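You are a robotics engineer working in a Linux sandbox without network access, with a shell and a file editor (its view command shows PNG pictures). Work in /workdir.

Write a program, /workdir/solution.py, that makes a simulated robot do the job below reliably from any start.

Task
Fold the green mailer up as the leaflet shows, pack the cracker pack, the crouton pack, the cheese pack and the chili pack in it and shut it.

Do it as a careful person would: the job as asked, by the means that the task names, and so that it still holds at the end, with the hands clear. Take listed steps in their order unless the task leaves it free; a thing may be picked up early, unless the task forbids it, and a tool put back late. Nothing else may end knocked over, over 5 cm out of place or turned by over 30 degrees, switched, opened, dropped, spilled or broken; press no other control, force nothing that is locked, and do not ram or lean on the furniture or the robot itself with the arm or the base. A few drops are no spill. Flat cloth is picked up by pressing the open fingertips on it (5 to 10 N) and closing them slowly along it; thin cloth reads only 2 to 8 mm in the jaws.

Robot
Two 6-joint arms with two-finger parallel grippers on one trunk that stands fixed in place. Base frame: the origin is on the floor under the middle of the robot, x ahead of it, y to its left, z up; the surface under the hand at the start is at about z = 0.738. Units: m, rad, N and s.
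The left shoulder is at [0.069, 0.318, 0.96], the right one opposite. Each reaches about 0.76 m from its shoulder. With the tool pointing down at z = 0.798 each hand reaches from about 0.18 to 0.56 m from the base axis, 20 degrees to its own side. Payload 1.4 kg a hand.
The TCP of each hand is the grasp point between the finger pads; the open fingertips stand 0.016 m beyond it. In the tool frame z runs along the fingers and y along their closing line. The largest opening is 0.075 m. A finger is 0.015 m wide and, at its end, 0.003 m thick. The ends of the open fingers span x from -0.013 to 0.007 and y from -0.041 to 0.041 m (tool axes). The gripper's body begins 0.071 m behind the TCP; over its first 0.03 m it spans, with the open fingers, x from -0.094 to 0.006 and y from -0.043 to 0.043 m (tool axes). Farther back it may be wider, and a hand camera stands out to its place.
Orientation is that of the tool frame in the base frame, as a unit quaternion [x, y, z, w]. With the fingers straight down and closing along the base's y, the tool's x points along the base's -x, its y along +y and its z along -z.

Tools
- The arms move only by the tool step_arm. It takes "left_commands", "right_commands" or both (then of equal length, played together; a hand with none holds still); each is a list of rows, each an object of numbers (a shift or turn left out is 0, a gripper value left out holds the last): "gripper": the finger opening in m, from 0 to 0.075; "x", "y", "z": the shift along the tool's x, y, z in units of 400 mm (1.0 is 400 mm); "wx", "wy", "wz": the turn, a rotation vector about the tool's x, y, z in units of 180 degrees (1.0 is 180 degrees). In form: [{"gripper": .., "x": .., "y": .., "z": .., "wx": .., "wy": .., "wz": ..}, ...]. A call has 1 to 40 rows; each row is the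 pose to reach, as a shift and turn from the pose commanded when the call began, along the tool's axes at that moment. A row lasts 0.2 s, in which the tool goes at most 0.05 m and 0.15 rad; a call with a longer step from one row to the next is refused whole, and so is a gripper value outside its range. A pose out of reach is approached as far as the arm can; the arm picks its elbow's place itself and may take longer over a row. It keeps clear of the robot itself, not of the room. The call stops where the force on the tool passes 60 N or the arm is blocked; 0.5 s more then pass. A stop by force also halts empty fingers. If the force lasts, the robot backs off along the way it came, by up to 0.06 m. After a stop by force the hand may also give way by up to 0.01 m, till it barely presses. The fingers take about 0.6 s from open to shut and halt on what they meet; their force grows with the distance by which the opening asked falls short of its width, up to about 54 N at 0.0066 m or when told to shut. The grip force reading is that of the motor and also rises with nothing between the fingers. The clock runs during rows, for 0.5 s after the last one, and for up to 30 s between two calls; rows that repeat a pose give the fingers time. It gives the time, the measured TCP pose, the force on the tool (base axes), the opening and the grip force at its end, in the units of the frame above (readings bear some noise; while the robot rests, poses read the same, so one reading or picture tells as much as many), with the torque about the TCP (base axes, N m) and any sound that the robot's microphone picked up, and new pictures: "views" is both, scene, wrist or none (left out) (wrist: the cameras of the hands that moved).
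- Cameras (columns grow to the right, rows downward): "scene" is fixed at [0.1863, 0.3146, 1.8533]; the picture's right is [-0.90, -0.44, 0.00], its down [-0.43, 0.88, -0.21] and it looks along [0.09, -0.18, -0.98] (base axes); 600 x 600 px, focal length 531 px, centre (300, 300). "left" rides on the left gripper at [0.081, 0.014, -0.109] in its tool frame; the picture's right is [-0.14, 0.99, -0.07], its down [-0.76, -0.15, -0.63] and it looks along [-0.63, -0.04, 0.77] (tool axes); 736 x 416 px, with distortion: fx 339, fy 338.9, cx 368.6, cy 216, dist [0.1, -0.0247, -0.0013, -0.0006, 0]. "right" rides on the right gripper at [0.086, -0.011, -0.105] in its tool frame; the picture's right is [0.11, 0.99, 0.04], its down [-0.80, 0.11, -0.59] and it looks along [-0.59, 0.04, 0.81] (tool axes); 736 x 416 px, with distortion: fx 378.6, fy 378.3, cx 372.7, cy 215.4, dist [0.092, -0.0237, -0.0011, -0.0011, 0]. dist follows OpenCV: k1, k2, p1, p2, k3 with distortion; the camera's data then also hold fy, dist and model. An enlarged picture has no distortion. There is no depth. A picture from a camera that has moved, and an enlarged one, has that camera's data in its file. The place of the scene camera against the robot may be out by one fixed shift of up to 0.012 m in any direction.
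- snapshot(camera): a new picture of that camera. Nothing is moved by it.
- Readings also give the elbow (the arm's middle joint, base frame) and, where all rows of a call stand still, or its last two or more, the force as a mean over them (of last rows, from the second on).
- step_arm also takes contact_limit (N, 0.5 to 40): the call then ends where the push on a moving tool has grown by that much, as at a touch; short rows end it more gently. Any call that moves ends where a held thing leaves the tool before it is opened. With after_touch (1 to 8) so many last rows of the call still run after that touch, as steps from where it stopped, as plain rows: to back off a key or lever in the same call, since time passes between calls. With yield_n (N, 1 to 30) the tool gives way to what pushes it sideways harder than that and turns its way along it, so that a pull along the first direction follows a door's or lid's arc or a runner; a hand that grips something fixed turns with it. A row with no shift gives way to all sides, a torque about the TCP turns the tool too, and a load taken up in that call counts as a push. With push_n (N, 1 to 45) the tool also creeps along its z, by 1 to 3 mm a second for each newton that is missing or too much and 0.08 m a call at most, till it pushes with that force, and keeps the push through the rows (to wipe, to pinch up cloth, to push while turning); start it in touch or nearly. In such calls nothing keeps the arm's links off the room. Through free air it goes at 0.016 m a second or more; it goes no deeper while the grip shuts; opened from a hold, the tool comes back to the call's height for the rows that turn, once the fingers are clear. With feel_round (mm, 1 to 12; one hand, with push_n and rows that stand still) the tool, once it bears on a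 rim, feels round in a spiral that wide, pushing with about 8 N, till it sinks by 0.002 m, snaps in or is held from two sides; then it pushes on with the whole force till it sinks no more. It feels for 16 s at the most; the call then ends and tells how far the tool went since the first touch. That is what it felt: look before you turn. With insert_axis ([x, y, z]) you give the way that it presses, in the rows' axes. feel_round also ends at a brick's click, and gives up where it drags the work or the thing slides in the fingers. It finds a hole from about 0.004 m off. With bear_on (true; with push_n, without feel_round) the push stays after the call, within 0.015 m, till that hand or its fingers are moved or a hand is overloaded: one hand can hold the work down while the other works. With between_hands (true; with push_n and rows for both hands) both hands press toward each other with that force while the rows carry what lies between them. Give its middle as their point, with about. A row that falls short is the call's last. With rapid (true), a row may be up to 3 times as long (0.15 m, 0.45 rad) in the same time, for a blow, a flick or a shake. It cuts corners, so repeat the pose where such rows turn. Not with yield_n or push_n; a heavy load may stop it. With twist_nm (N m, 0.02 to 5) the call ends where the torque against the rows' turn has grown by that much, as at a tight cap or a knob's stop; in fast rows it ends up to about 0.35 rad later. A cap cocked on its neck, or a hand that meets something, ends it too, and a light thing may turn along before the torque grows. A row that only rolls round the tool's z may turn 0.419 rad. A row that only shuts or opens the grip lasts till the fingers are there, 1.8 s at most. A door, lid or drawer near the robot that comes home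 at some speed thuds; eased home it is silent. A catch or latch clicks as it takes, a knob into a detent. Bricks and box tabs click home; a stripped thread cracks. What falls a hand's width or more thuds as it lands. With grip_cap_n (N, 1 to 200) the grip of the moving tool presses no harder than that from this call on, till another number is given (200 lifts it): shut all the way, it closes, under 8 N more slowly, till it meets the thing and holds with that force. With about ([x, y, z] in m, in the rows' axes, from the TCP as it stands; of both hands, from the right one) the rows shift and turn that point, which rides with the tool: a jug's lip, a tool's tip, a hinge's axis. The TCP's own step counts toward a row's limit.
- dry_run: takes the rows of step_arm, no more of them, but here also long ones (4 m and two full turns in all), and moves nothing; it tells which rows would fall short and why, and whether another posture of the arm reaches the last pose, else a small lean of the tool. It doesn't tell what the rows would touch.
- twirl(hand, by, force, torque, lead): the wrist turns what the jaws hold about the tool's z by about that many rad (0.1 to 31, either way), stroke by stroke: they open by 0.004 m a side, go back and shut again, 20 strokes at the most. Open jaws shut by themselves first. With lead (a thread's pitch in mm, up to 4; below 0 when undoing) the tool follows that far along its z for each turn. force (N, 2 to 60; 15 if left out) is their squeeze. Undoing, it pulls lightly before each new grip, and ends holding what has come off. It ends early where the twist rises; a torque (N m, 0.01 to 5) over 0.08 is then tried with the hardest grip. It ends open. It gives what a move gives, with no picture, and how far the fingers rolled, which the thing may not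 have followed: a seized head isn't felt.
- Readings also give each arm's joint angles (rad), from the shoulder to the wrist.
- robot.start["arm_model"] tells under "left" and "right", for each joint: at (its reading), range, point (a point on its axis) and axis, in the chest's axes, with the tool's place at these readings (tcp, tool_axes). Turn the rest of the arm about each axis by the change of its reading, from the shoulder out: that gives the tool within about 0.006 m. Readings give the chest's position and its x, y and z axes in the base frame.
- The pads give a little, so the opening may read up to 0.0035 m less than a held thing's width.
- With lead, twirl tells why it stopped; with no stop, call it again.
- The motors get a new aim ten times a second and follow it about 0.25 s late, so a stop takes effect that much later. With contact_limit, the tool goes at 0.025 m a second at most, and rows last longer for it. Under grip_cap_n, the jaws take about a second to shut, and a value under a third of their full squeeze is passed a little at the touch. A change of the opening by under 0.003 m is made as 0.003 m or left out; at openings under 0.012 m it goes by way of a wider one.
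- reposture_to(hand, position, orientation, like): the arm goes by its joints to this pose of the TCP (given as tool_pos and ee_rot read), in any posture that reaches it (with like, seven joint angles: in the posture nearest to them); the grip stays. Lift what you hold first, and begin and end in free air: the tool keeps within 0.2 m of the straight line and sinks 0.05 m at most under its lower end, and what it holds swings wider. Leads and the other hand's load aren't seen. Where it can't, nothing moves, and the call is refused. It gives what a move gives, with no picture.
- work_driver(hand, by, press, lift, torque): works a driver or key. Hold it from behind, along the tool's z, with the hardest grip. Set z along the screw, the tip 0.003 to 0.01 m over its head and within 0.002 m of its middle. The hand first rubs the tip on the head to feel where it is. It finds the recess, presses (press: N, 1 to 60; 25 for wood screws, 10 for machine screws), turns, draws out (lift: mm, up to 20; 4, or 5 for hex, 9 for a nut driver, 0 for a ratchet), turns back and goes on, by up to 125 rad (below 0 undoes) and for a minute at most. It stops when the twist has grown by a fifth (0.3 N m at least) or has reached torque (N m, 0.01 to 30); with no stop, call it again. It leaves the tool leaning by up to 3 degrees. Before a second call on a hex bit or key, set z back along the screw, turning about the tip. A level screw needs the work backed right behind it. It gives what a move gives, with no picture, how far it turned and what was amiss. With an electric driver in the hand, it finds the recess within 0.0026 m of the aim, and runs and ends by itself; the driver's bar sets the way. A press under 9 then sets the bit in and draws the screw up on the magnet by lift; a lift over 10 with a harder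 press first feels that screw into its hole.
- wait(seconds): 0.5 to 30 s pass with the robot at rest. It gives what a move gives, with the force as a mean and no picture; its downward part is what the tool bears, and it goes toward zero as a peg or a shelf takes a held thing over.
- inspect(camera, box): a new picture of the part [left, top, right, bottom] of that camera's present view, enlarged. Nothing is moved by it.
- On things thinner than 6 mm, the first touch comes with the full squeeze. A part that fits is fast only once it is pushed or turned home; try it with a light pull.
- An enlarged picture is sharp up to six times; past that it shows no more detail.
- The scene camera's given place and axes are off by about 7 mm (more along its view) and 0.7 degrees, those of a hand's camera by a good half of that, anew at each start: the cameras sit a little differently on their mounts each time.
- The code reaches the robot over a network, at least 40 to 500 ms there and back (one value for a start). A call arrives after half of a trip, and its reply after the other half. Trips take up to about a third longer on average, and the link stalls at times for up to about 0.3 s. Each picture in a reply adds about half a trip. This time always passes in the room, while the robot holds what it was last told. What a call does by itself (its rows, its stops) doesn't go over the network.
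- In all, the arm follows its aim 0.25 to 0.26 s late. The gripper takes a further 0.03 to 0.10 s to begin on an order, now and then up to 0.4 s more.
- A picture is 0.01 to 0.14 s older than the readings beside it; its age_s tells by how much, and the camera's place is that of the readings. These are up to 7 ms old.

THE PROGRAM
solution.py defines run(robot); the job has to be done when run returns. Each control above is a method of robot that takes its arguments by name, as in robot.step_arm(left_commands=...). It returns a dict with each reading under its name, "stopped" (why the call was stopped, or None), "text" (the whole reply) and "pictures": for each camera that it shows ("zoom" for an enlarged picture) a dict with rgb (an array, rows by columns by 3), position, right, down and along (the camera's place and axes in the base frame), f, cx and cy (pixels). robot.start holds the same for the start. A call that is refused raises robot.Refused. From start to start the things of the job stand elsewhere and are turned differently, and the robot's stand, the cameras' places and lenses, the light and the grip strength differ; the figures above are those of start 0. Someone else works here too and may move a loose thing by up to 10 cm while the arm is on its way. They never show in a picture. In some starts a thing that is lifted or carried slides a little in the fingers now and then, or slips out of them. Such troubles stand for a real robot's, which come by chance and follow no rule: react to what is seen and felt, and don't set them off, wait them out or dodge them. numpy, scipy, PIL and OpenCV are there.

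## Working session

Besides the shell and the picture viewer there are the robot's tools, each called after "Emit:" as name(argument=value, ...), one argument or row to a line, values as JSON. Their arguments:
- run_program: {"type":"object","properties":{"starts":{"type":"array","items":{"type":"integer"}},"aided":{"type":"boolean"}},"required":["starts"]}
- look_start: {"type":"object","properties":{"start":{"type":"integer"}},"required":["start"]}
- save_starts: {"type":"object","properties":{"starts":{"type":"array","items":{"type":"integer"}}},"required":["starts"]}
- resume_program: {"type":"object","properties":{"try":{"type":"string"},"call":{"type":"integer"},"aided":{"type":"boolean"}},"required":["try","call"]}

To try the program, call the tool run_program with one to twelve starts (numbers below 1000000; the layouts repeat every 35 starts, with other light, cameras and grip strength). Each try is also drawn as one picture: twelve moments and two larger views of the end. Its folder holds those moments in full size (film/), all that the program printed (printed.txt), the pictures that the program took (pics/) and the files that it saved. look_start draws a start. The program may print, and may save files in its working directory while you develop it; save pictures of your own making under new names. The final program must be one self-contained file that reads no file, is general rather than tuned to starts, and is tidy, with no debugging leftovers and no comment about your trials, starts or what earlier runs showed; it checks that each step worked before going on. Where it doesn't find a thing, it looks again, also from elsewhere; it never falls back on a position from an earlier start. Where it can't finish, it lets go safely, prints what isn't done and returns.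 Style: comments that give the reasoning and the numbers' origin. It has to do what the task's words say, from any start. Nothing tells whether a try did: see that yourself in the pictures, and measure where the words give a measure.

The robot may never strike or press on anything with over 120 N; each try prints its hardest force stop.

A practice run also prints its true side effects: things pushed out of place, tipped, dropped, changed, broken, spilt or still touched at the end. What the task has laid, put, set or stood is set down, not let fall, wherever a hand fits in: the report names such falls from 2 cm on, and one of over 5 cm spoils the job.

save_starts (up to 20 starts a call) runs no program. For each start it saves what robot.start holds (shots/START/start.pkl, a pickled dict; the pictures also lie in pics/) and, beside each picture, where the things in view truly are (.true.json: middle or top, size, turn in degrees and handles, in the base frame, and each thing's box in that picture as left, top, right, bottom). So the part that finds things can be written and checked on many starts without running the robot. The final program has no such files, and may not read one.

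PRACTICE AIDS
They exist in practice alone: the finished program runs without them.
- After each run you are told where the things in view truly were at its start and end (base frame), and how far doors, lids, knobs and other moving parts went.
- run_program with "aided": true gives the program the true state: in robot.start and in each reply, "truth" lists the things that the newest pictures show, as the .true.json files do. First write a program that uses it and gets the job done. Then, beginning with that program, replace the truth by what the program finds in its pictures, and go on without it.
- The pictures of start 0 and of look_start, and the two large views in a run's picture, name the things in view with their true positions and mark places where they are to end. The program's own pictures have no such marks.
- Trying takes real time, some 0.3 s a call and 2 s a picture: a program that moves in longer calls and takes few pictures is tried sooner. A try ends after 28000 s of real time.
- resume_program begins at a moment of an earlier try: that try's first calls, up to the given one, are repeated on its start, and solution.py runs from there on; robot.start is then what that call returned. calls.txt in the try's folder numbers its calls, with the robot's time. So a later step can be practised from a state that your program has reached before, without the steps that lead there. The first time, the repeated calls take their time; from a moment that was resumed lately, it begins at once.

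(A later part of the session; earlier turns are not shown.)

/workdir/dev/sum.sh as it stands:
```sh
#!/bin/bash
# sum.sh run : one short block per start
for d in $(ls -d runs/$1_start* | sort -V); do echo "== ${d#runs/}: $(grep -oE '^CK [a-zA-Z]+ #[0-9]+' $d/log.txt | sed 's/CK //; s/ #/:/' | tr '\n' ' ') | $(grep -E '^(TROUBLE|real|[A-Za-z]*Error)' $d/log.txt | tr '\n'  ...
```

Emit:
run_program(
  starts=[1,2,3,5,8,10,12,19],
  aided=true,
)

```text
start 1: the program ran to its end; ended at 542 s after 261 calls; force stops 0; side effects: none; picture: runs/062_start1/film.png
truly, at the start (base frame, m): green mailer middle [0.351, 0.107, 0.749], turned -67.0 degrees; cracker pack middle [0.536, -0.257, 0.756], turned 66.0 degrees; green mailer inside top [0.355, 0.109, 0.751], turned -67.0 degrees; crouton pack middle [0.457, 0.395, 0.756], turned 153.0 degrees; cheese pack middle [0.299, 0.473, 0.756], turned -127.0 degrees; chili pack middle [0.622, 0.021, 0.756], turned 104.0 degrees; green mailer left inner wall middle [0.273, 0.296, 0.749], turned to 0.0 degrees (shut 90.0, open 0.0); green mailer left wall top middle [0.286, 0.264, 0.749], turned to 0.0 degrees (shut 90.0, open 0.0); green mailer left outer wall middle [0.299, 0.232, 0.749], turned to 0.0 degrees (shut 90.0, open 0.0); green mailer left back ear middle [0.389, 0.262, 0.749], turned to 0.0 degrees (shut 90.0, open 0.0); green mailer left front ear middle [0.215, 0.19, 0.749], turned to -0.0 degrees (shut 90.0, open 0.0); green mailer left lid wing middle [0.483, 0.287, 0.749], turned to 0.0 degrees (shut 90.0, open 0.0); green mailer back wall middle [0.439, 0.144, 0.749], turned to -0.0 degrees (shut 90.0, open 0.0); green mailer front wall middle [0.263, 0.071, 0.749], turned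 to 0.0 degrees (shut 90.0, open 0.0); green mailer lid middle [0.526, 0.18, 0.749], turned to 0.0 degrees (shut 90.0, open 0.0); green mailer tuck flap middle [0.609, 0.214, 0.749], turned to -0.0 degrees (shut 90.0, open 0.0)
truly, at the end (base frame, m): green mailer middle [0.405, -0.002, 0.749], turned -101.0 degrees; cracker pack middle [0.402, -0.357, 0.756], turned -9.0 degrees; green mailer inside top [0.409, -0.003, 0.751], turned -101.0 degrees; crouton pack middle [0.457, 0.395, 0.756], turned 153.0 degrees; cheese pack middle [0.299, 0.473, 0.756], turned -127.0 degrees; chili pack middle [0.57, 0.452, 0.756], turned 106.0 degrees; green mailer left front ear middle [0.338, 0.142, 0.758], turned to -0.0 degrees (shut 90.0, open 0.0); green mailer right front ear middle [0.289, -0.111, 0.758], turned to 0.0 degrees (shut 90.0, open 0.0); green mailer right inner wall middle [0.366, -0.203, 0.75], turned to 0.1 degrees (shut 90.0, open 0.0); green mailer right wall top middle [0.373, -0.169, 0.749], turned to 0.1 degrees (shut 90.0, open 0.0); green mailer right outer wall middle [0.379, -0.135, 0.749], turned to 0.1 degrees (shut 90.0, open 0.0); green mailer front wall middle [0.313, 0.015, 0.758], turned to 16.2 degrees (shut 90.0, open 0.0); green mailer left outer wall middle [0.431, 0.13, 0.749], turned to 0.2 degrees (shut 90.0, open 0.0); green mailer left wall top middle [0.438, 0.164, 0.75], turned to -0.0 degrees (shut 90.0, open 0.0); green mailer left inner wall middle [0.444, 0.198, 0.75], turned to -0.0 degrees (shut 90.0, open 0.0); green mailer right back ear middle [0.473, -0.147, 0.749], turned to 0.1 degrees (shut 90.0, open 0.0)
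truly, parts that move: green mailer left inner wall turns from 90 (shut) to 0 (open) degrees: 0 at the start, 0 to 0 on the way, -0 at the end; green mailer left wall top turns from 90 (shut) to 0 (open) degrees: 0 at the start, 0 to 0 on the way, -0 at the end; green mailer left outer wall turns from 90 (shut) to 0 (open) degrees: 0 at the start, 0 to 0.2 on the way, 0.2 at the end; green mailer left back ear turns from 90 (shut) to 0 (open) degrees: 0 at the start, 0 to 0.1 on the way, 0.1 at the end; green mailer left front ear turns from 90 (shut) to 0 (open) degrees: -0 at the start, -0 to -0 on the way, -0 at the end; green mailer left lid wing turns from 90 (shut) to 0 (open) degrees: 0 at the start, 0 to 0 on the way, 0 at the end; green mailer back wall turns from 90 (shut) to 0 (open) degrees: -0 at the start, -0 to -0 on the way, 0 at the end; green mailer front wall turns from 90 (shut) to 0 (open) degrees: 0 at the start, 0 to 33.9 on the way, 16.2 at the end

start 2: the program ran to its end; ended at 1246 s after 520 calls; force stops 0; side effects: tb box left side is still touched; tb box left inner is still touched; tb box left roll is still touched; picture: runs/062_start2/film.png
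truly, at the start (base frame, m): green mailer middle [0.499, 0.114, 0.747], turned 137.0 degrees; cracker pack middle [0.418, 0.458, 0.755], turned -18.0 degrees; green mailer inside top [0.496, 0.111, 0.748], turned 137.0 degrees; crouton pack middle [0.552, 0.336, 0.755], turned -85.0 degrees; cheese pack middle [0.576, -0.235, 0.754], turned -65.0 degrees; chili pack middle [0.322, -0.256, 0.753], turned -19.0 degrees; green mailer tuck flap middle [0.307, -0.09, 0.747], turned to -0.0 degrees (shut 90.0, open 0.0); green mailer lid middle [0.369, -0.024, 0.747], turned to 0.0 degrees (shut 90.0, open 0.0); green mailer left lid wing middle [0.452, -0.104, 0.747], turned to 0.0 degrees (shut 90.0, open 0.0); green mailer right lid wing middle [0.284, 0.055, 0.747], turned to 0.0 degrees (shut 90.0, open 0.0); green mailer back wall middle [0.433, 0.044, 0.747], turned to -0.0 degrees (shut 90.0, open 0.0); green mailer right back ear middle [0.341, 0.134, 0.747], turned to 0.0 degrees (shut 90.0, open 0.0); green mailer right wall top middle [0.375, 0.23, 0.747], turned to 0.0 degrees (shut 90.0, open 0.0); green mailer right inner wall middle [0.351, 0.254, 0.747], turned to 0.0 degrees (shut 90.0, open 0.0); green mailer right outer wall middle [0.401, 0.206, 0.747], turned to 0.0 degrees (shut 90.0, open 0.0); green mailer left back ear middle [0.527, -0.043, 0.747], turned to 0.0 degrees (shut 90.0, open 0.0)
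truly, at the end (base frame, m): green mailer middle [0.39, -0.005, 0.747], turned -92.0 degrees; cracker pack middle [0.418, 0.458, 0.755], turned -18.0 degrees; green mailer inside top [0.394, -0.005, 0.749], turned -92.0 degrees; crouton pack middle [0.52, 0.409, 0.755], turned 13.0 degrees; cheese pack middle [0.322, -0.424, 0.754], turned -25.0 degrees; chili pack middle [0.439, -0.422, 0.753], turned -18.0 degrees; green mailer left back ear middle [0.429, 0.095, 0.778], turned to 89.6 degrees (shut 90.0, open 0.0); green mailer left inner wall middle [0.393, 0.092, 0.778], turned to 85.6 degrees (shut 90.0, open 0.0); green mailer left outer wall middle [0.393, 0.099, 0.779], turned to 89.6 degrees (shut 90.0, open 0.0); green mailer left wall top middle [0.393, 0.096, 0.81], turned to 94.8 degrees (shut 90.0, open 0.0); green mailer left front ear middle [0.358, 0.097, 0.777], turned to 89.6 degrees (shut 90.0, open 0.0); green mailer back wall middle [0.455, -0.006, 0.779], turned to 88.9 degrees (shut 90.0, open 0.0); green mailer left lid wing middle [0.461, 0.11, 0.874], turned to 0.1 degrees (shut 90.0, open 0.0); green mailer right inner wall middle [0.385, -0.201, 0.768], turned to 31.8 degrees (shut 90.0, open 0.0); green mailer front wall middle [0.327, -0.003, 0.779], turned to 90.6 degrees (shut 90.0, open 0.0); green mailer lid middle [0.458, -0.006, 0.873], turned to -0.8 degrees (shut 90.0, open 0.0)
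truly, parts that move: green mailer tuck flap turns from 90 (shut) to 0 (open) degrees: -0 at the start, -0.1 to -0 on the way, -0 at the end; green mailer lid turns from 90 (shut) to 0 (open) degrees: 0 at the start, -1.4 to 0 on the way, -0.8 at the end; green mailer left lid wing turns from 90 (shut) to 0 (open) degrees: 0 at the start, 0 to 0.1 on the way, 0.1 at the end; green mailer right lid wing turns from 90 (shut) to 0 (open) degrees: 0 at the start, -1.5 to 0.1 on the way, -1.4 at the end; green mailer back wall turns from 90 (shut) to 0 (open) degrees: -0 at the start, -0 to 88.9 on the way, 88.9 at the end; green mailer right back ear turns from 90 (shut) to 0 (open) degrees: 0 at the start, 0 to 161.9 on the way, 95 at the end; green mailer right wall top turns from 90 (shut) to 0 (open) degrees: 0 at the start, 0 to 29.8 on the way, 9.7 at the end; green mailer right inner wall turns from 90 (shut) to 0 (open) degrees: 0 at the start, -3.5 to 67.2 on the way, 31.8 at the end

start 3: the program ran to its end; ended at 1131 s after 544 calls; force stops 0; side effects: none; picture: runs/062_start3/film.png
truly, at the start (base frame, m): green mailer middle [0.469, 0.107, 0.741], turned -72.0 degrees; cracker pack middle [0.674, 0.51, 0.749], turned 86.0 degrees; green mailer inside top [0.473, 0.108, 0.742], turned -72.0 degrees; crouton pack middle [0.458, 0.436, 0.749], turned -21.0 degrees; cheese pack middle [0.515, -0.216, 0.748], turned 59.0 degrees; chili pack middle [0.656, -0.097, 0.747], turned -171.0 degrees; green mailer left inner wall middle [0.407, 0.301, 0.741], turned to 0.0 degrees (shut 90.0, open 0.0); green mailer left wall top middle [0.417, 0.269, 0.741], turned to 0.0 degrees (shut 90.0, open 0.0); green mailer left outer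 wall middle [0.428, 0.235, 0.741], turned to 0.0 degrees (shut 90.0, open 0.0); green mailer left front ear middle [0.34, 0.201, 0.741], turned to -0.0 degrees (shut 90.0, open 0.0); green mailer left back ear middle [0.519, 0.258, 0.741], turned to 0.0 degrees (shut 90.0, open 0.0); green mailer front wall middle [0.378, 0.078, 0.741], turned to 0.0 degrees (shut 90.0, open 0.0); green mailer left lid wing middle [0.615, 0.275, 0.741], turned to 0.0 degrees (shut 90.0, open 0.0); green mailer back wall middle [0.56, 0.136, 0.741], turned to -0.0 degrees (shut 90.0, open 0.0); green mailer lid middle [0.649, 0.164, 0.741], turned to -0.0 degrees (shut 90.0, open 0.0); green mailer right front ear middle [0.418, -0.044, 0.741], turned to -0.0 degrees (shut 90.0, open 0.0)
truly, at the end (base frame, m): green mailer middle [0.41, 0.001, 0.741], turned -89.0 degrees; cracker pack middle [0.674, 0.51, 0.749], turned 86.0 degrees; green mailer inside top [0.414, 0.001, 0.742], turned -89.0 degrees; crouton pack middle [0.458, 0.436, 0.749], turned -21.0 degrees; cheese pack middle [0.448, -0.375, 0.748], turned -11.0 degrees; chili pack middle [0.561, -0.373, 0.747], turned 171.0 degrees; green mailer left front ear middle [0.367, 0.1, 0.777], turned to 91.0 degrees (shut 90.0, open 0.0); green mailer right front ear middle [0.368, -0.103, 0.777], turned to 82.5 degrees (shut 90.0, open 0.0); green mailer left wall top middle [0.409, 0.171, 0.741], turned to -0.0 degrees (shut 90.0, open 0.0); green mailer left inner wall middle [0.408, 0.205, 0.741], turned to 0.2 degrees (shut 90.0, open 0.0); green mailer left outer wall middle [0.409, 0.136, 0.741], turned to 0.0 degrees (shut 90.0, open 0.0); green mailer right wall top middle [0.412, -0.169, 0.741], turned to -0.0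 degrees (shut 90.0, open 0.0); green mailer front wall middle [0.339, 0.0, 0.771], turned to 77.3 degrees (shut 90.0, open 0.0); green mailer right inner wall middle [0.412, -0.203, 0.741], turned to 0.2 degrees (shut 90.0, open 0.0); green mailer right outer wall middle [0.412, -0.134, 0.741], turned to 0.0 degrees (shut 90.0, open 0.0); green mailer left back ear middle [0.475, 0.1, 0.782], turned to 93.3 degrees (shut 90.0, open 0.0)
truly, parts that move: green mailer left inner wall turns from 90 (shut) to 0 (open) degrees: 0 at the start, 0 to 0.2 on the way, 0.2 at the end; green mailer left wall top turns from 90 (shut) to 0 (open) degrees: 0 at the start, 0 to 0 on the way, -0 at the end; green mailer left outer wall turns from 90 (shut) to 0 (open) degrees: 0 at the start, 0 to 0.8 on the way, 0 at the end; green mailer left front ear turns from 90 (shut) to 0 (open) degrees: -0 at the start, -0.4 to 161 on the way, 91 at the end; green mailer left back ear turns from 90 (shut) to 0 (open) degrees: 0 at the start, 0 to 160.9 on the way, 93.3 at the end; green mailer front wall turns from 90 (shut) to 0 (open) degrees: 0 at the start, 0 to 134.4 on the way, 77.3 at the end; green mailer left lid wing turns from 90 (shut) to 0 (open) degrees: 0 at the start, 0 to 0.1 on the way, 0.1 at the end; green mailer back wall turns from 90 (shut) to 0 (open) degrees: -0 at the start, -0 to 88.6 on the way, 43.8 at the end

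start 5: the program ran to its end; ended at 1090 s after 549 calls; force stops 0; side effects: none; picture: runs/062_start5/film.png
truly, at the start (base frame, m): green mailer middle [0.409, -0.003, 0.748], turned -145.0 degrees; cracker pack middle [0.459, 0.279, 0.756], turned -115.0 degrees; green mailer inside top [0.412, -0.006, 0.75], turned -145.0 degrees; crouton pack middle [0.389, -0.349, 0.756], turned 139.0 degrees; cheese pack middle [0.233, -0.315, 0.755], turned -144.0 degrees; chili pack middle [0.659, 0.294, 0.754], turned 107.0 degrees; green mailer right back ear middle [0.357, -0.153, 0.748], turned to 0.0 degrees (shut 90.0, open 0.0); green mailer right wall top middle [0.27, -0.099, 0.748], turned to 0.0 degrees (shut 90.0, open 0.0); green mailer right outer wall middle [0.298, -0.079, 0.748], turned to 0.0 degrees (shut 90.0, open 0.0); green mailer right inner wall middle [0.241, -0.119, 0.748], turned to 0.0 degrees (shut 90.0, open 0.0); green mailer right lid wing middle [0.423, -0.225, 0.748], turned to 0.0 degrees (shut 90.0, open 0.0); green mailer right front ear middle [0.25, 0.002, 0.748], turned to -0.0 degrees (shut 90.0, open 0.0); green mailer back wall middle [0.464, -0.082, 0.748], turned to -0.0 degrees (shut 90.0, open 0.0); green mailer front wall middle [0.355, 0.076, 0.748], turned to 0.0 degrees (shut 90.0, open 0.0); green mailer lid middle [0.517, -0.159, 0.748], turned to -0.0 degrees (shut 90.0, open 0.0); green mailer left front ear middle [0.462, 0.148, 0.748], turned to -0.0 degrees (shut 90.0, open 0.0)
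truly, at the end (base frame, m): green mailer middle [0.398, 0.004, 0.748], turned -89.0 degrees; cracker pack middle [0.474, 0.338, 0.756], turned -175.0 degrees; green mailer inside top [0.402, 0.004, 0.75], turned -89.0 degrees; crouton pack middle [0.363, -0.406, 0.756], turned 160.0 degrees; cheese pack middle [0.5, -0.428, 0.755], turned 162.0 degrees; chili pack middle [0.659, 0.294, 0.754], turned 107.0 degrees; green mailer left front ear middle [0.356, 0.102, 0.782], turned to 91.5 degrees (shut 90.0, open 0.0); green mailer right front ear middle [0.36, -0.099, 0.782], turned to 85.0 degrees (shut 90.0, open 0.0); green mailer left wall top middle [0.395, 0.174, 0.748], turned to 0.5 degrees (shut 90.0, open 0.0); green mailer left inner wall middle [0.394, 0.208, 0.748], turned to -0.4 degrees (shut 90.0, open 0.0); green mailer left outer wall middle [0.396, 0.139, 0.748], turned to 0.0 degrees (shut 90.0, open 0.0); green mailer right wall top middle [0.402, -0.166, 0.748], turned to 0.0 degrees (shut 90.0, open 0.0); green mailer right inner wall middle [0.402, -0.2, 0.748], turned to 0.2 degrees (shut 90.0, open 0.0); green mailer right outer wall middle [0.401, -0.131, 0.748], turned to 0.0 degrees (shut 90.0, open 0.0); green mailer front wall middle [0.33, 0.003, 0.779], turned to 81.2 degrees (shut 90.0, open 0.0); green mailer left back ear middle [0.462, 0.104, 0.79], turned to 91.9 degrees (shut 90.0, open 0.0)
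truly, parts that move: green mailer right back ear turns from 90 (shut) to 0 (open) degrees: 0 at the start, 0 to 154 on the way, 89.2 at the end; green mailer right wall top turns from 90 (shut) to 0 (open) degrees: 0 at the start, 0 to 0 on the way, 0 at the end; green mailer right outer wall turns from 90 (shut) to 0 (open) degrees: 0 at the start, 0 to 0.8 on the way, 0 at the end; green mailer right inner wall turns from 90 (shut) to 0 (open) degrees: 0 at the start, 0 to 0.3 on the way, 0.2 at the end; green mailer right lid wing turns from 90 (shut) to 0 (open) degrees: 0 at the start, 0 to 0.1 on the way, 0.1 at the end; green mailer right front ear turns from 90 (shut) to 0 (open) degrees: -0 at the start, -6.1 to 158 on the way, 85 at the end; green mailer back wall turns from 90 (shut) to 0 (open) degrees: -0 at the start, -0 to 88.5 on the way, 43.7 at the end; green mailer front wall turns from 90 (shut) to 0 (open) degrees: 0 at the start, 0 to 137.8 on the way, 81.2 at the end

start 8: the program ran to its end; ended at 1301 s after 683 calls; force stops 0; side effects: tb box flap is still touched; tb box right dust is still touched; picture: runs/062_start8/film.png
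truly, at the start (base frame, m): green mailer middle [0.374, 0.178, 0.75], turned -50.0 degrees; cracker pack middle [0.361, -0.101, 0.757], turned 89.0 degrees; green mailer inside top [0.377, 0.18, 0.751], turned -50.0 degrees; crouton pack middle [0.461, 0.555, 0.757], turned -126.0 degrees; cheese pack middle [0.566, 0.522, 0.757], turned -176.0 degrees; chili pack middle [0.421, -0.282, 0.757], turned 89.0 degrees; green mailer left outer wall middle [0.287, 0.281, 0.75], turned to 0.0 degrees (shut 90.0, open 0.0); green mailer left wall top middle [0.265, 0.308, 0.75], turned to 0.0 degrees (shut 90.0, open 0.0); green mailer left front ear middle [0.219, 0.216, 0.75], turned to -0.0 degrees (shut 90.0, open 0.0); green mailer left inner wall middle [0.243, 0.334, 0.75], turned to 0.0 degrees (shut 90.0, open 0.0); green mailer left back ear middle [0.363, 0.337, 0.75], turned to 0.0 degrees (shut 90.0, open 0.0); green mailer front wall middle [0.301, 0.116, 0.75], turned to 0.0 degrees (shut 90.0, open 0.0); green mailer right front ear middle [0.384, 0.019, 0.75], turned to -0.0 degrees (shut 90.0, open 0.0); green mailer back wall middle [0.447, 0.239, 0.75], turned to -0.0 degrees (shut 90.0, open 0.0); green mailer left lid wing middle [0.446, 0.389, 0.75], turned to 0.0 degrees (shut 90.0, open 0.0); green mailer right outer wall middle [0.461, 0.074, 0.75], turned to 0.0 degrees (shut 90.0, open 0.0)
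truly, at the end (base frame, m): green mailer middle [0.554, 0.142, 0.777], turned -148.0 degrees; cracker pack middle [0.516, 0.126, 0.785], turned 33.0 degrees; green mailer inside top [0.555, 0.14, 0.78], turned -148.0 degrees; crouton pack middle [0.594, 0.169, 0.787], turned 32.0 degrees; cheese pack middle [0.563, 0.197, 0.769], turned -148.0 degrees; chili pack middle [0.495, 0.158, 0.767], turned 32.0 degrees; green mailer tuck flap middle [0.5, 0.228, 0.788], turned to 29.0 degrees (shut 90.0, open 0.0); green mailer front wall middle [0.516, 0.202, 0.778], turned to 91.2 degrees (shut 90.0, open 0.0); green mailer lid middle [0.539, 0.165, 0.835], turned to 87.5 degrees (shut 90.0, open 0.0); green mailer right wall top middle [0.455, 0.111, 0.833], turned to 95.9 degrees (shut 90.0, open 0.0); green mailer right lid wing middle [0.44, 0.109, 0.843], turned to -23.4 degrees (shut 90.0, open 0.0); green mailer right inner wall middle [0.465, 0.102, 0.805], turned to 83.5 degrees (shut 90.0, open 0.0); green mailer right outer wall middle [0.459, 0.098, 0.805], turned to 89.4 degrees (shut 90.0, open 0.0); green mailer left outer wall middle [0.634, 0.209, 0.805], turned to 89.6 degrees (shut 90.0, open 0.0); green mailer left inner wall middle [0.628, 0.205, 0.805], turned to 84.3 degrees (shut 90.0, open 0.0); green mailer left wall top middle [0.624, 0.218, 0.833], turned to 95.0 degrees (shut 90.0, open 0.0)
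truly, parts that move: green mailer left outer wall turns from 90 (shut) to 0 (open) degrees: 0 at the start, 0 to 91.4 on the way, 89.6 at the end; green mailer left wall top turns from 90 (shut) to 0 (open) degrees: 0 at the start, 0 to 99.3 on the way, 95 at the end; green mailer left front ear turns from 90 (shut) to 0 (open) degrees: -0 at the start, -1.8 to 162 on the way, 89.6 at the end; green mailer left inner wall turns from 90 (shut) to 0 (open) degrees: 0 at the start, -1.6 to 108.8 on the way, 84.3 at the end; green mailer left back ear turns from 90 (shut) to 0 (open) degrees: 0 at the start, 0 to 156.4 on the way, 89.6 at the end; green mailer front wall turns from 90 (shut) to 0 (open) degrees: 0 at the start, 0 to 135.2 on the way, 91.2 at the end; green mailer right front ear turns from 90 (shut) to 0 (open) degrees: -0 at the start, -1.8 to 160.5 on the way, 89.6 at the end; green mailer back wall turns from 90 (shut) to 0 (open) degrees: -0 at the start, -0 to 91.2 on the way, 91.2 at the end

start 10: the program ran to its end; ended at 445 s after 220 calls; force stops 0; side effects: none; picture: runs/062_start10/film.png
truly, at the start (base frame, m): green mailer middle [0.348, -0.015, 0.739], turned -67.0 degrees; cracker pack middle [0.349, 0.312, 0.746], turned -150.0 degrees; green mailer inside top [0.352, -0.013, 0.74], turned -67.0 degrees; crouton pack middle [0.571, -0.16, 0.746], turned 153.0 degrees; cheese pack middle [0.519, 0.344, 0.746], turned 127.0 degrees; chili pack middle [0.295, -0.275, 0.745], turned -155.0 degrees; green mailer right outer wall middle [0.401, -0.139, 0.739], turned to 0.0 degrees (shut 90.0, open 0.0); green mailer left back ear middle [0.385, 0.141, 0.739], turned to 0.0 degrees (shut 90.0, open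 0.0); green mailer right wall top middle [0.414, -0.171, 0.739], turned to 0.0 degrees (shut 90.0, open 0.0); green mailer right front ear middle [0.311, -0.17, 0.739], turned to -0.0 degrees (shut 90.0, open 0.0); green mailer right inner wall middle [0.427, -0.203, 0.739], turned to 0.0 degrees (shut 90.0, open 0.0); green mailer left wall top middle [0.282, 0.142, 0.739], turned to 0.0 degrees (shut 90.0, open 0.0); green mailer left outer wall middle [0.295, 0.11, 0.739], turned to 0.0 degrees (shut 90.0, open 0.0); green mailer left inner wall middle [0.268, 0.173, 0.739], turned to 0.0 degrees (shut 90.0, open 0.0); green mailer left lid wing middle [0.479, 0.166, 0.739], turned to 0.0 degrees (shut 90.0, open 0.0); green mailer right back ear middle [0.485, -0.096, 0.739], turned to 0.0 degrees (shut 90.0, open 0.0)
truly, at the end (base frame, m): green mailer middle [0.352, 0.063, 0.739], turned -75.0 degrees; cracker pack middle [0.367, 0.339, 0.746], turned -144.0 degrees; green mailer inside top [0.356, 0.064, 0.74], turned -75.0 degrees; crouton pack middle [0.571, -0.16, 0.746], turned 153.0 degrees; cheese pack middle [0.519, 0.344, 0.746], turned 127.0 degrees; chili pack middle [0.448, -0.358, 0.745], turned -99.0 degrees; green mailer left front ear middle [0.227, 0.162, 0.739], turned to 0.0 degrees (shut 90.0, open 0.0); green mailer left outer wall middle [0.317, 0.194, 0.739], turned to 0.0 degrees (shut 90.0, open 0.0); green mailer left wall top middle [0.307, 0.227, 0.739], turned to -0.0 degrees (shut 90.0, open 0.0); green mailer left inner wall middle [0.298, 0.26, 0.739], turned to 0.0 degrees (shut 90.0, open 0.0); green mailer right front ear middle [0.296, -0.086, 0.739], turned to 0.0 degrees (shut 90.0, open 0.0); green mailer front wall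 middle [0.261, 0.038, 0.739], turned to 0.0 degrees (shut 90.0, open 0.0); green mailer left back ear middle [0.409, 0.212, 0.739], turned to 0.0 degrees (shut 90.0, open 0.0); green mailer right wall top middle [0.397, -0.1, 0.739], turned to 0.0 degrees (shut 90.0, open 0.0); green mailer right inner wall middle [0.407, -0.134, 0.739], turned to 0.0 degrees (shut 90.0, open 0.0); green mailer right outer wall middle [0.388, -0.067, 0.739], turned to 0.0 degrees (shut 90.0, open 0.0)
truly, parts that move: green mailer right outer wall turns from 90 (shut) to 0 (open) degrees: 0 at the start, 0 to 0.1 on the way, 0 at the end; green mailer left back ear turns from 90 (shut) to 0 (open) degrees: 0 at the start, 0 to 0 on the way, 0 at the end; green mailer right wall top turns from 90 (shut) to 0 (open) degrees: 0 at the start, 0 to 0 on the way, 0 at the end; green mailer right front ear turns from 90 (shut) to 0 (open) degrees: -0 at the start, -0 to -0 on the way, 0 at the end; green mailer right inner wall turns from 90 (shut) to 0 (open) degrees: 0 at the start, 0 to 0 on the way, 0 at the end; green mailer left wall top turns from 90 (shut) to 0 (open) degrees: 0 at the start, 0 to 0 on the way, -0 at the end; green mailer left outer wall turns from 90 (shut) to 0 (open) degrees: 0 at the start, 0 to 0 on the way, 0 at the end; green mailer left inner wall turns from 90 (shut) to 0 (open) degrees: 0 at the start, 0 to 0 on the way, 0 at the end

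start 12: the program ran to its end; ended at 187 s after 112 calls; force stops 0; side effects: none; picture: runs/062_start12/film.png
truly, at the start (base frame, m): green mailer middle [0.404, 0.084, 0.74], turned -120.0 degrees; cracker pack middle [0.663, 0.166, 0.748], turned 172.0 degrees; green mailer inside top [0.407, 0.082, 0.742], turned -120.0 degrees; crouton pack middle [0.521, 0.398, 0.748], turned -82.0 degrees; cheese pack middle [0.423, -0.224, 0.748], turned 139.0 degrees; chili pack middle [0.326, -0.251, 0.747], turned 127.0 degrees; green mailer left front ear middle [0.386, 0.243, 0.74], turned to -0.0 degrees (shut 90.0, open 0.0); green mailer front wall middle [0.321, 0.132, 0.74], turned to 0.0 degrees (shut 90.0, open 0.0); green mailer left outer wall middle [0.471, 0.201, 0.74], turned to 0.0 degrees (shut 90.0, open 0.0); green mailer left wall top middle [0.488, 0.232, 0.74], turned to 0.0 degrees (shut 90.0, open 0.0); green mailer right inner wall middle [0.302, -0.093, 0.74], turned to 0.0 degrees (shut 90.0, open 0.0); green mailer right wall top middle [0.319, -0.063, 0.74], turned to 0.0 degrees (shut 90.0, open 0.0); green mailer right front ear middle [0.258, 0.019, 0.74], turned to -0.0 degrees (shut 90.0, open 0.0); green mailer right outer wall middle [0.336, -0.033, 0.74], turned to 0.0 degrees (shut 90.0, open 0.0); green mailer left inner wall middle [0.505, 0.261, 0.74], turned to 0.0 degrees (shut 90.0, open 0.0); green mailer right back ear middle [0.421, -0.074, 0.74], turned to 0.0 degrees (shut 90.0, open 0.0)
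truly, at the end (base frame, m): green mailer middle [0.404, 0.084, 0.74], turned -120.0 degrees; cracker pack middle [0.663, 0.166, 0.748], turned 172.0 degrees; green mailer inside top [0.407, 0.082, 0.742], turned -120.0 degrees; crouton pack middle [0.521, 0.398, 0.748], turned -82.0 degrees; cheese pack middle [0.512, -0.335, 0.748], turned 175.0 degrees; chili pack middle [0.405, -0.359, 0.747], turned 170.0 degrees; green mailer front wall middle [0.321, 0.132, 0.74], turned to 0.0 degrees (shut 90.0, open 0.0); green mailer left front ear middle [0.386, 0.243, 0.74], turned to -0.0 degrees (shut 90.0, open 0.0); green mailer right front ear middle [0.258, 0.019, 0.74], turned to -0.0 degrees (shut 90.0, open 0.0); green mailer left outer wall middle [0.471, 0.201, 0.74], turned to 0.0 degrees (shut 90.0, open 0.0); green mailer left wall top middle [0.488, 0.232, 0.74], turned to 0.0 degrees (shut 90.0, open 0.0); green mailer right outer wall middle [0.336, -0.033, 0.74], turned to 0.0 degrees (shut 90.0, open 0.0); green mailer left inner wall middle [0.505, 0.261, 0.74], turned to 0.0 degrees (shut 90.0, open 0.0); green mailer right wall top middle [0.319, -0.063, 0.74], turned to 0.0 degrees (shut 90.0, open 0.0); green mailer back wall middle [0.487, 0.037, 0.74], turned to -0.0 degrees (shut 90.0, open 0.0); green mailer right inner wall middle [0.302, -0.093, 0.74], turned to 0.0 degrees (shut 90.0, open 0.0)
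truly, parts that move: green mailer left front ear turns from 90 (shut) to 0 (open) degrees: -0 at the start, -0 to -0 on the way, -0 at the end; green mailer front wall turns from 90 (shut) to 0 (open) degrees: 0 at the start, 0 to 0 on the way, 0 at the end; green mailer left outer wall turns from 90 (shut) to 0 (open) degrees: 0 at the start, 0 to 0 on the way, 0 at the end; green mailer left wall top turns from 90 (shut) to 0 (open) degrees: 0 at the start, 0 to 0 on the way, 0 at the end; green mailer right inner wall turns from 90 (shut) to 0 (open) degrees: 0 at the start, 0 to 0 on the way, 0 at the end; green mailer right wall top turns from 90 (shut) to 0 (open) degrees: 0 at the start, 0 to 0 on the way, 0 at the end; green mailer right front ear turns from 90 (shut) to 0 (open) degrees: -0 at the start, -0 to -0 on the way, -0 at the end; green mailer right outer wall turns from 90 (shut) to 0 (open) degrees: 0 at the start, 0 to 0 on the way, 0 at the end

start 19: the program ran to its end; ended at 1172 s after 510 calls; force stops 0; side effects: none; picture: runs/062_start19/film.png
truly, at the start (base frame, m): green mailer middle [0.423, 0.088, 0.738], turned -97.0 degrees; cracker pack middle [0.495, 0.449, 0.745], turned -127.0 degrees; green mailer inside top [0.427, 0.087, 0.74], turned -97.0 degrees; crouton pack middle [0.757, 0.303, 0.745], turned -55.0 degrees; cheese pack middle [0.506, -0.262, 0.745], turned -1.0 degrees; chili pack middle [0.355, -0.306, 0.745], turned 150.0 degrees; green mailer right front ear middle [0.313, -0.028, 0.738], turned to -0.0 degrees (shut 90.0, open 0.0); green mailer right inner wall middle [0.396, -0.115, 0.738], turned to 0.0 degrees (shut 90.0, open 0.0); green mailer right wall top middle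 [0.401, -0.081, 0.738], turned to 0.0 degrees (shut 90.0, open 0.0); green mailer right outer wall middle [0.405, -0.046, 0.738], turned to 0.0 degrees (shut 90.0, open 0.0); green mailer front wall middle [0.328, 0.1, 0.738], turned to 0.0 degrees (shut 90.0, open 0.0); green mailer left front ear middle [0.346, 0.227, 0.738], turned to -0.0 degrees (shut 90.0, open 0.0); green mailer right back ear middle [0.5, -0.052, 0.738], turned to 0.0 degrees (shut 90.0, open 0.0); green mailer left outer wall middle [0.44, 0.222, 0.738], turned to 0.0 degrees (shut 90.0, open 0.0); green mailer left wall top middle [0.445, 0.256, 0.738], turned to 0.0 degrees (shut 90.0, open 0.0); green mailer left inner wall middle [0.449, 0.29, 0.738], turned to 0.0 degrees (shut 90.0, open 0.0)
truly, at the end (base frame, m): green mailer middle [0.385, -0.009, 0.738], turned -89.0 degrees; cracker pack middle [0.495, 0.449, 0.745], turned -127.0 degrees; green mailer inside top [0.389, -0.008, 0.74], turned -89.0 degrees; crouton pack middle [0.757, 0.303, 0.745], turned -55.0 degrees; cheese pack middle [0.517, -0.346, 0.745], turned -6.0 degrees; chili pack middle [0.43, -0.414, 0.745], turned 164.0 degrees; green mailer left front ear middle [0.342, 0.091, 0.773], turned to 89.8 degrees (shut 90.0, open 0.0); green mailer right front ear middle [0.346, -0.11, 0.773], turned to 87.8 degrees (shut 90.0, open 0.0); green mailer right inner wall middle [0.388, -0.182, 0.783], turned to 1.3 degrees (shut 90.0, open 0.0); green mailer left inner wall middle [0.381, 0.188, 0.761], turned to -1.2 degrees (shut 90.0, open 0.0); green mailer right wall top middle [0.387, -0.175, 0.749], turned to 71.0 degrees (shut 90.0, open 0.0); green mailer left wall top middle [0.382, 0.161, 0.741], turned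 to 37.6 degrees (shut 90.0, open 0.0); green mailer left outer wall middle [0.382, 0.126, 0.738], turned to 0.0 degrees (shut 90.0, open 0.0); green mailer right outer wall middle [0.387, -0.143, 0.742], turned to 6.7 degrees (shut 90.0, open 0.0); green mailer front wall middle [0.316, -0.01, 0.769], turned to 80.6 degrees (shut 90.0, open 0.0); green mailer left back ear middle [0.449, 0.091, 0.78], turned to 93.4 degrees (shut 90.0, open 0.0)
truly, parts that move: green mailer right front ear turns from 90 (shut) to 0 (open) degrees: -0 at the start, -5.9 to 158.7 on the way, 87.8 at the end; green mailer right inner wall turns from 90 (shut) to 0 (open) degrees: 0 at the start, -1.4 to 7.2 on the way, 1.3 at the end; green mailer right wall top turns from 90 (shut) to 0 (open) degrees: 0 at the start, 0 to 122 on the way, 71 at the end; green mailer right outer wall turns from 90 (shut) to 0 (open) degrees: 0 at the start, 0 to 39.2 on the way, 6.7 at the end; green mailer front wall turns from 90 (shut) to 0 (open) degrees: 0 at the start, 0 to 137.6 on the way, 80.6 at the end; green mailer left front ear turns from 90 (shut) to 0 (open) degrees: -0 at the start, -5.9 to 158.1 on the way, 89.8 at the end; green mailer right back ear turns from 90 (shut) to 0 (open) degrees: 0 at the start, 0 to 155.4 on the way, 91.2 at the end; green mailer left outer wall turns from 90 (shut) to 0 (open) degrees: 0 at the start, 0 to 4.9 on the way, 0 at the end
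```

```bash
cd /workdir && bash dev/sum.sh 062
```

```text
== 062_start1: survey:67 laid:160  | TROUBLE the front wall won't stay folded real 683 cpu 37 

== 062_start2: survey:62 laid:220 fw:250 feL:273 feR:298 beL:326 beR:353 lsL:382 lsR:407 lw:473  | TROUBLE the right wall's tabs won't click home real 1944 cpu 51 

== 062_start3: survey:77 laid:161 fw:190 feL:215 feR:239 beL:278 beR:313 lsL:342 lsR:369  | TROUBLE the left wall's tabs won't click home real 1899 cpu 45 

== 062_start5: survey:62 laid:181 fw:217 feL:239 feR:263 beL:292 beR:323 lsL:349 lsR:377  | TROUBLE the left wall's tabs won't click home real 1863 cpu 49 
 LIMIT 71 right 1  go; LIMIT 72 right 0  go; LIMIT 73 right 0  go; LIMIT 74 right 0  go; LIMIT 75 right 0  go; LIMIT 76 right 0  go;
== 062_start8: survey:62 laid:177 fw:216 feL:239 feR:262 beL:291 beR:320 lsL:347 lsR:378 lw:439 tray:460 packed:582  | TROUBLE an arm has no smooth way to where it is needed real 2010 cpu 61 
 LIMIT 83 left 0  go; 632 right hand out of reach, approached as far as the arm can: row 6 ; REFUSED 633 reposture_to it found no way there; nothing moved; 636 the left forearm leant on something, up to 7 N; 637 the left forearm leant on something, up to 5 N; 652 (right hand): the arm was blocked; the commanded pose is now the ;
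== 062_start10: survey:62 laid:117  | TROUBLE the front wall won't stay folded real 489 cpu 31 
 124 left hand out of reach, approached as far as the arm can: row 4 (; 126 left hand out of reach, approached as far as the arm can: row 3 (; 130 left hand out of reach, approached as far as the arm can: row 5 (; 132 (left hand): the arm was blocked (arm near the other arm); the co; 138 left hand out of reach, approached as far as the arm can: row 5 (; 144 left hand out of reach, approached as far as the arm can: row 1 (;
== 062_start12: survey:64  | TROUBLE a pack is no longer to be seen real 200 cpu 18 

== 062_start19: survey:62 laid:144 fw:175 feL:197 feR:223 beL:253 beR:280 lsL:306 lsR:332  | TROUBLE the left wall's tabs won't click home real 1888 cpu 44 
```

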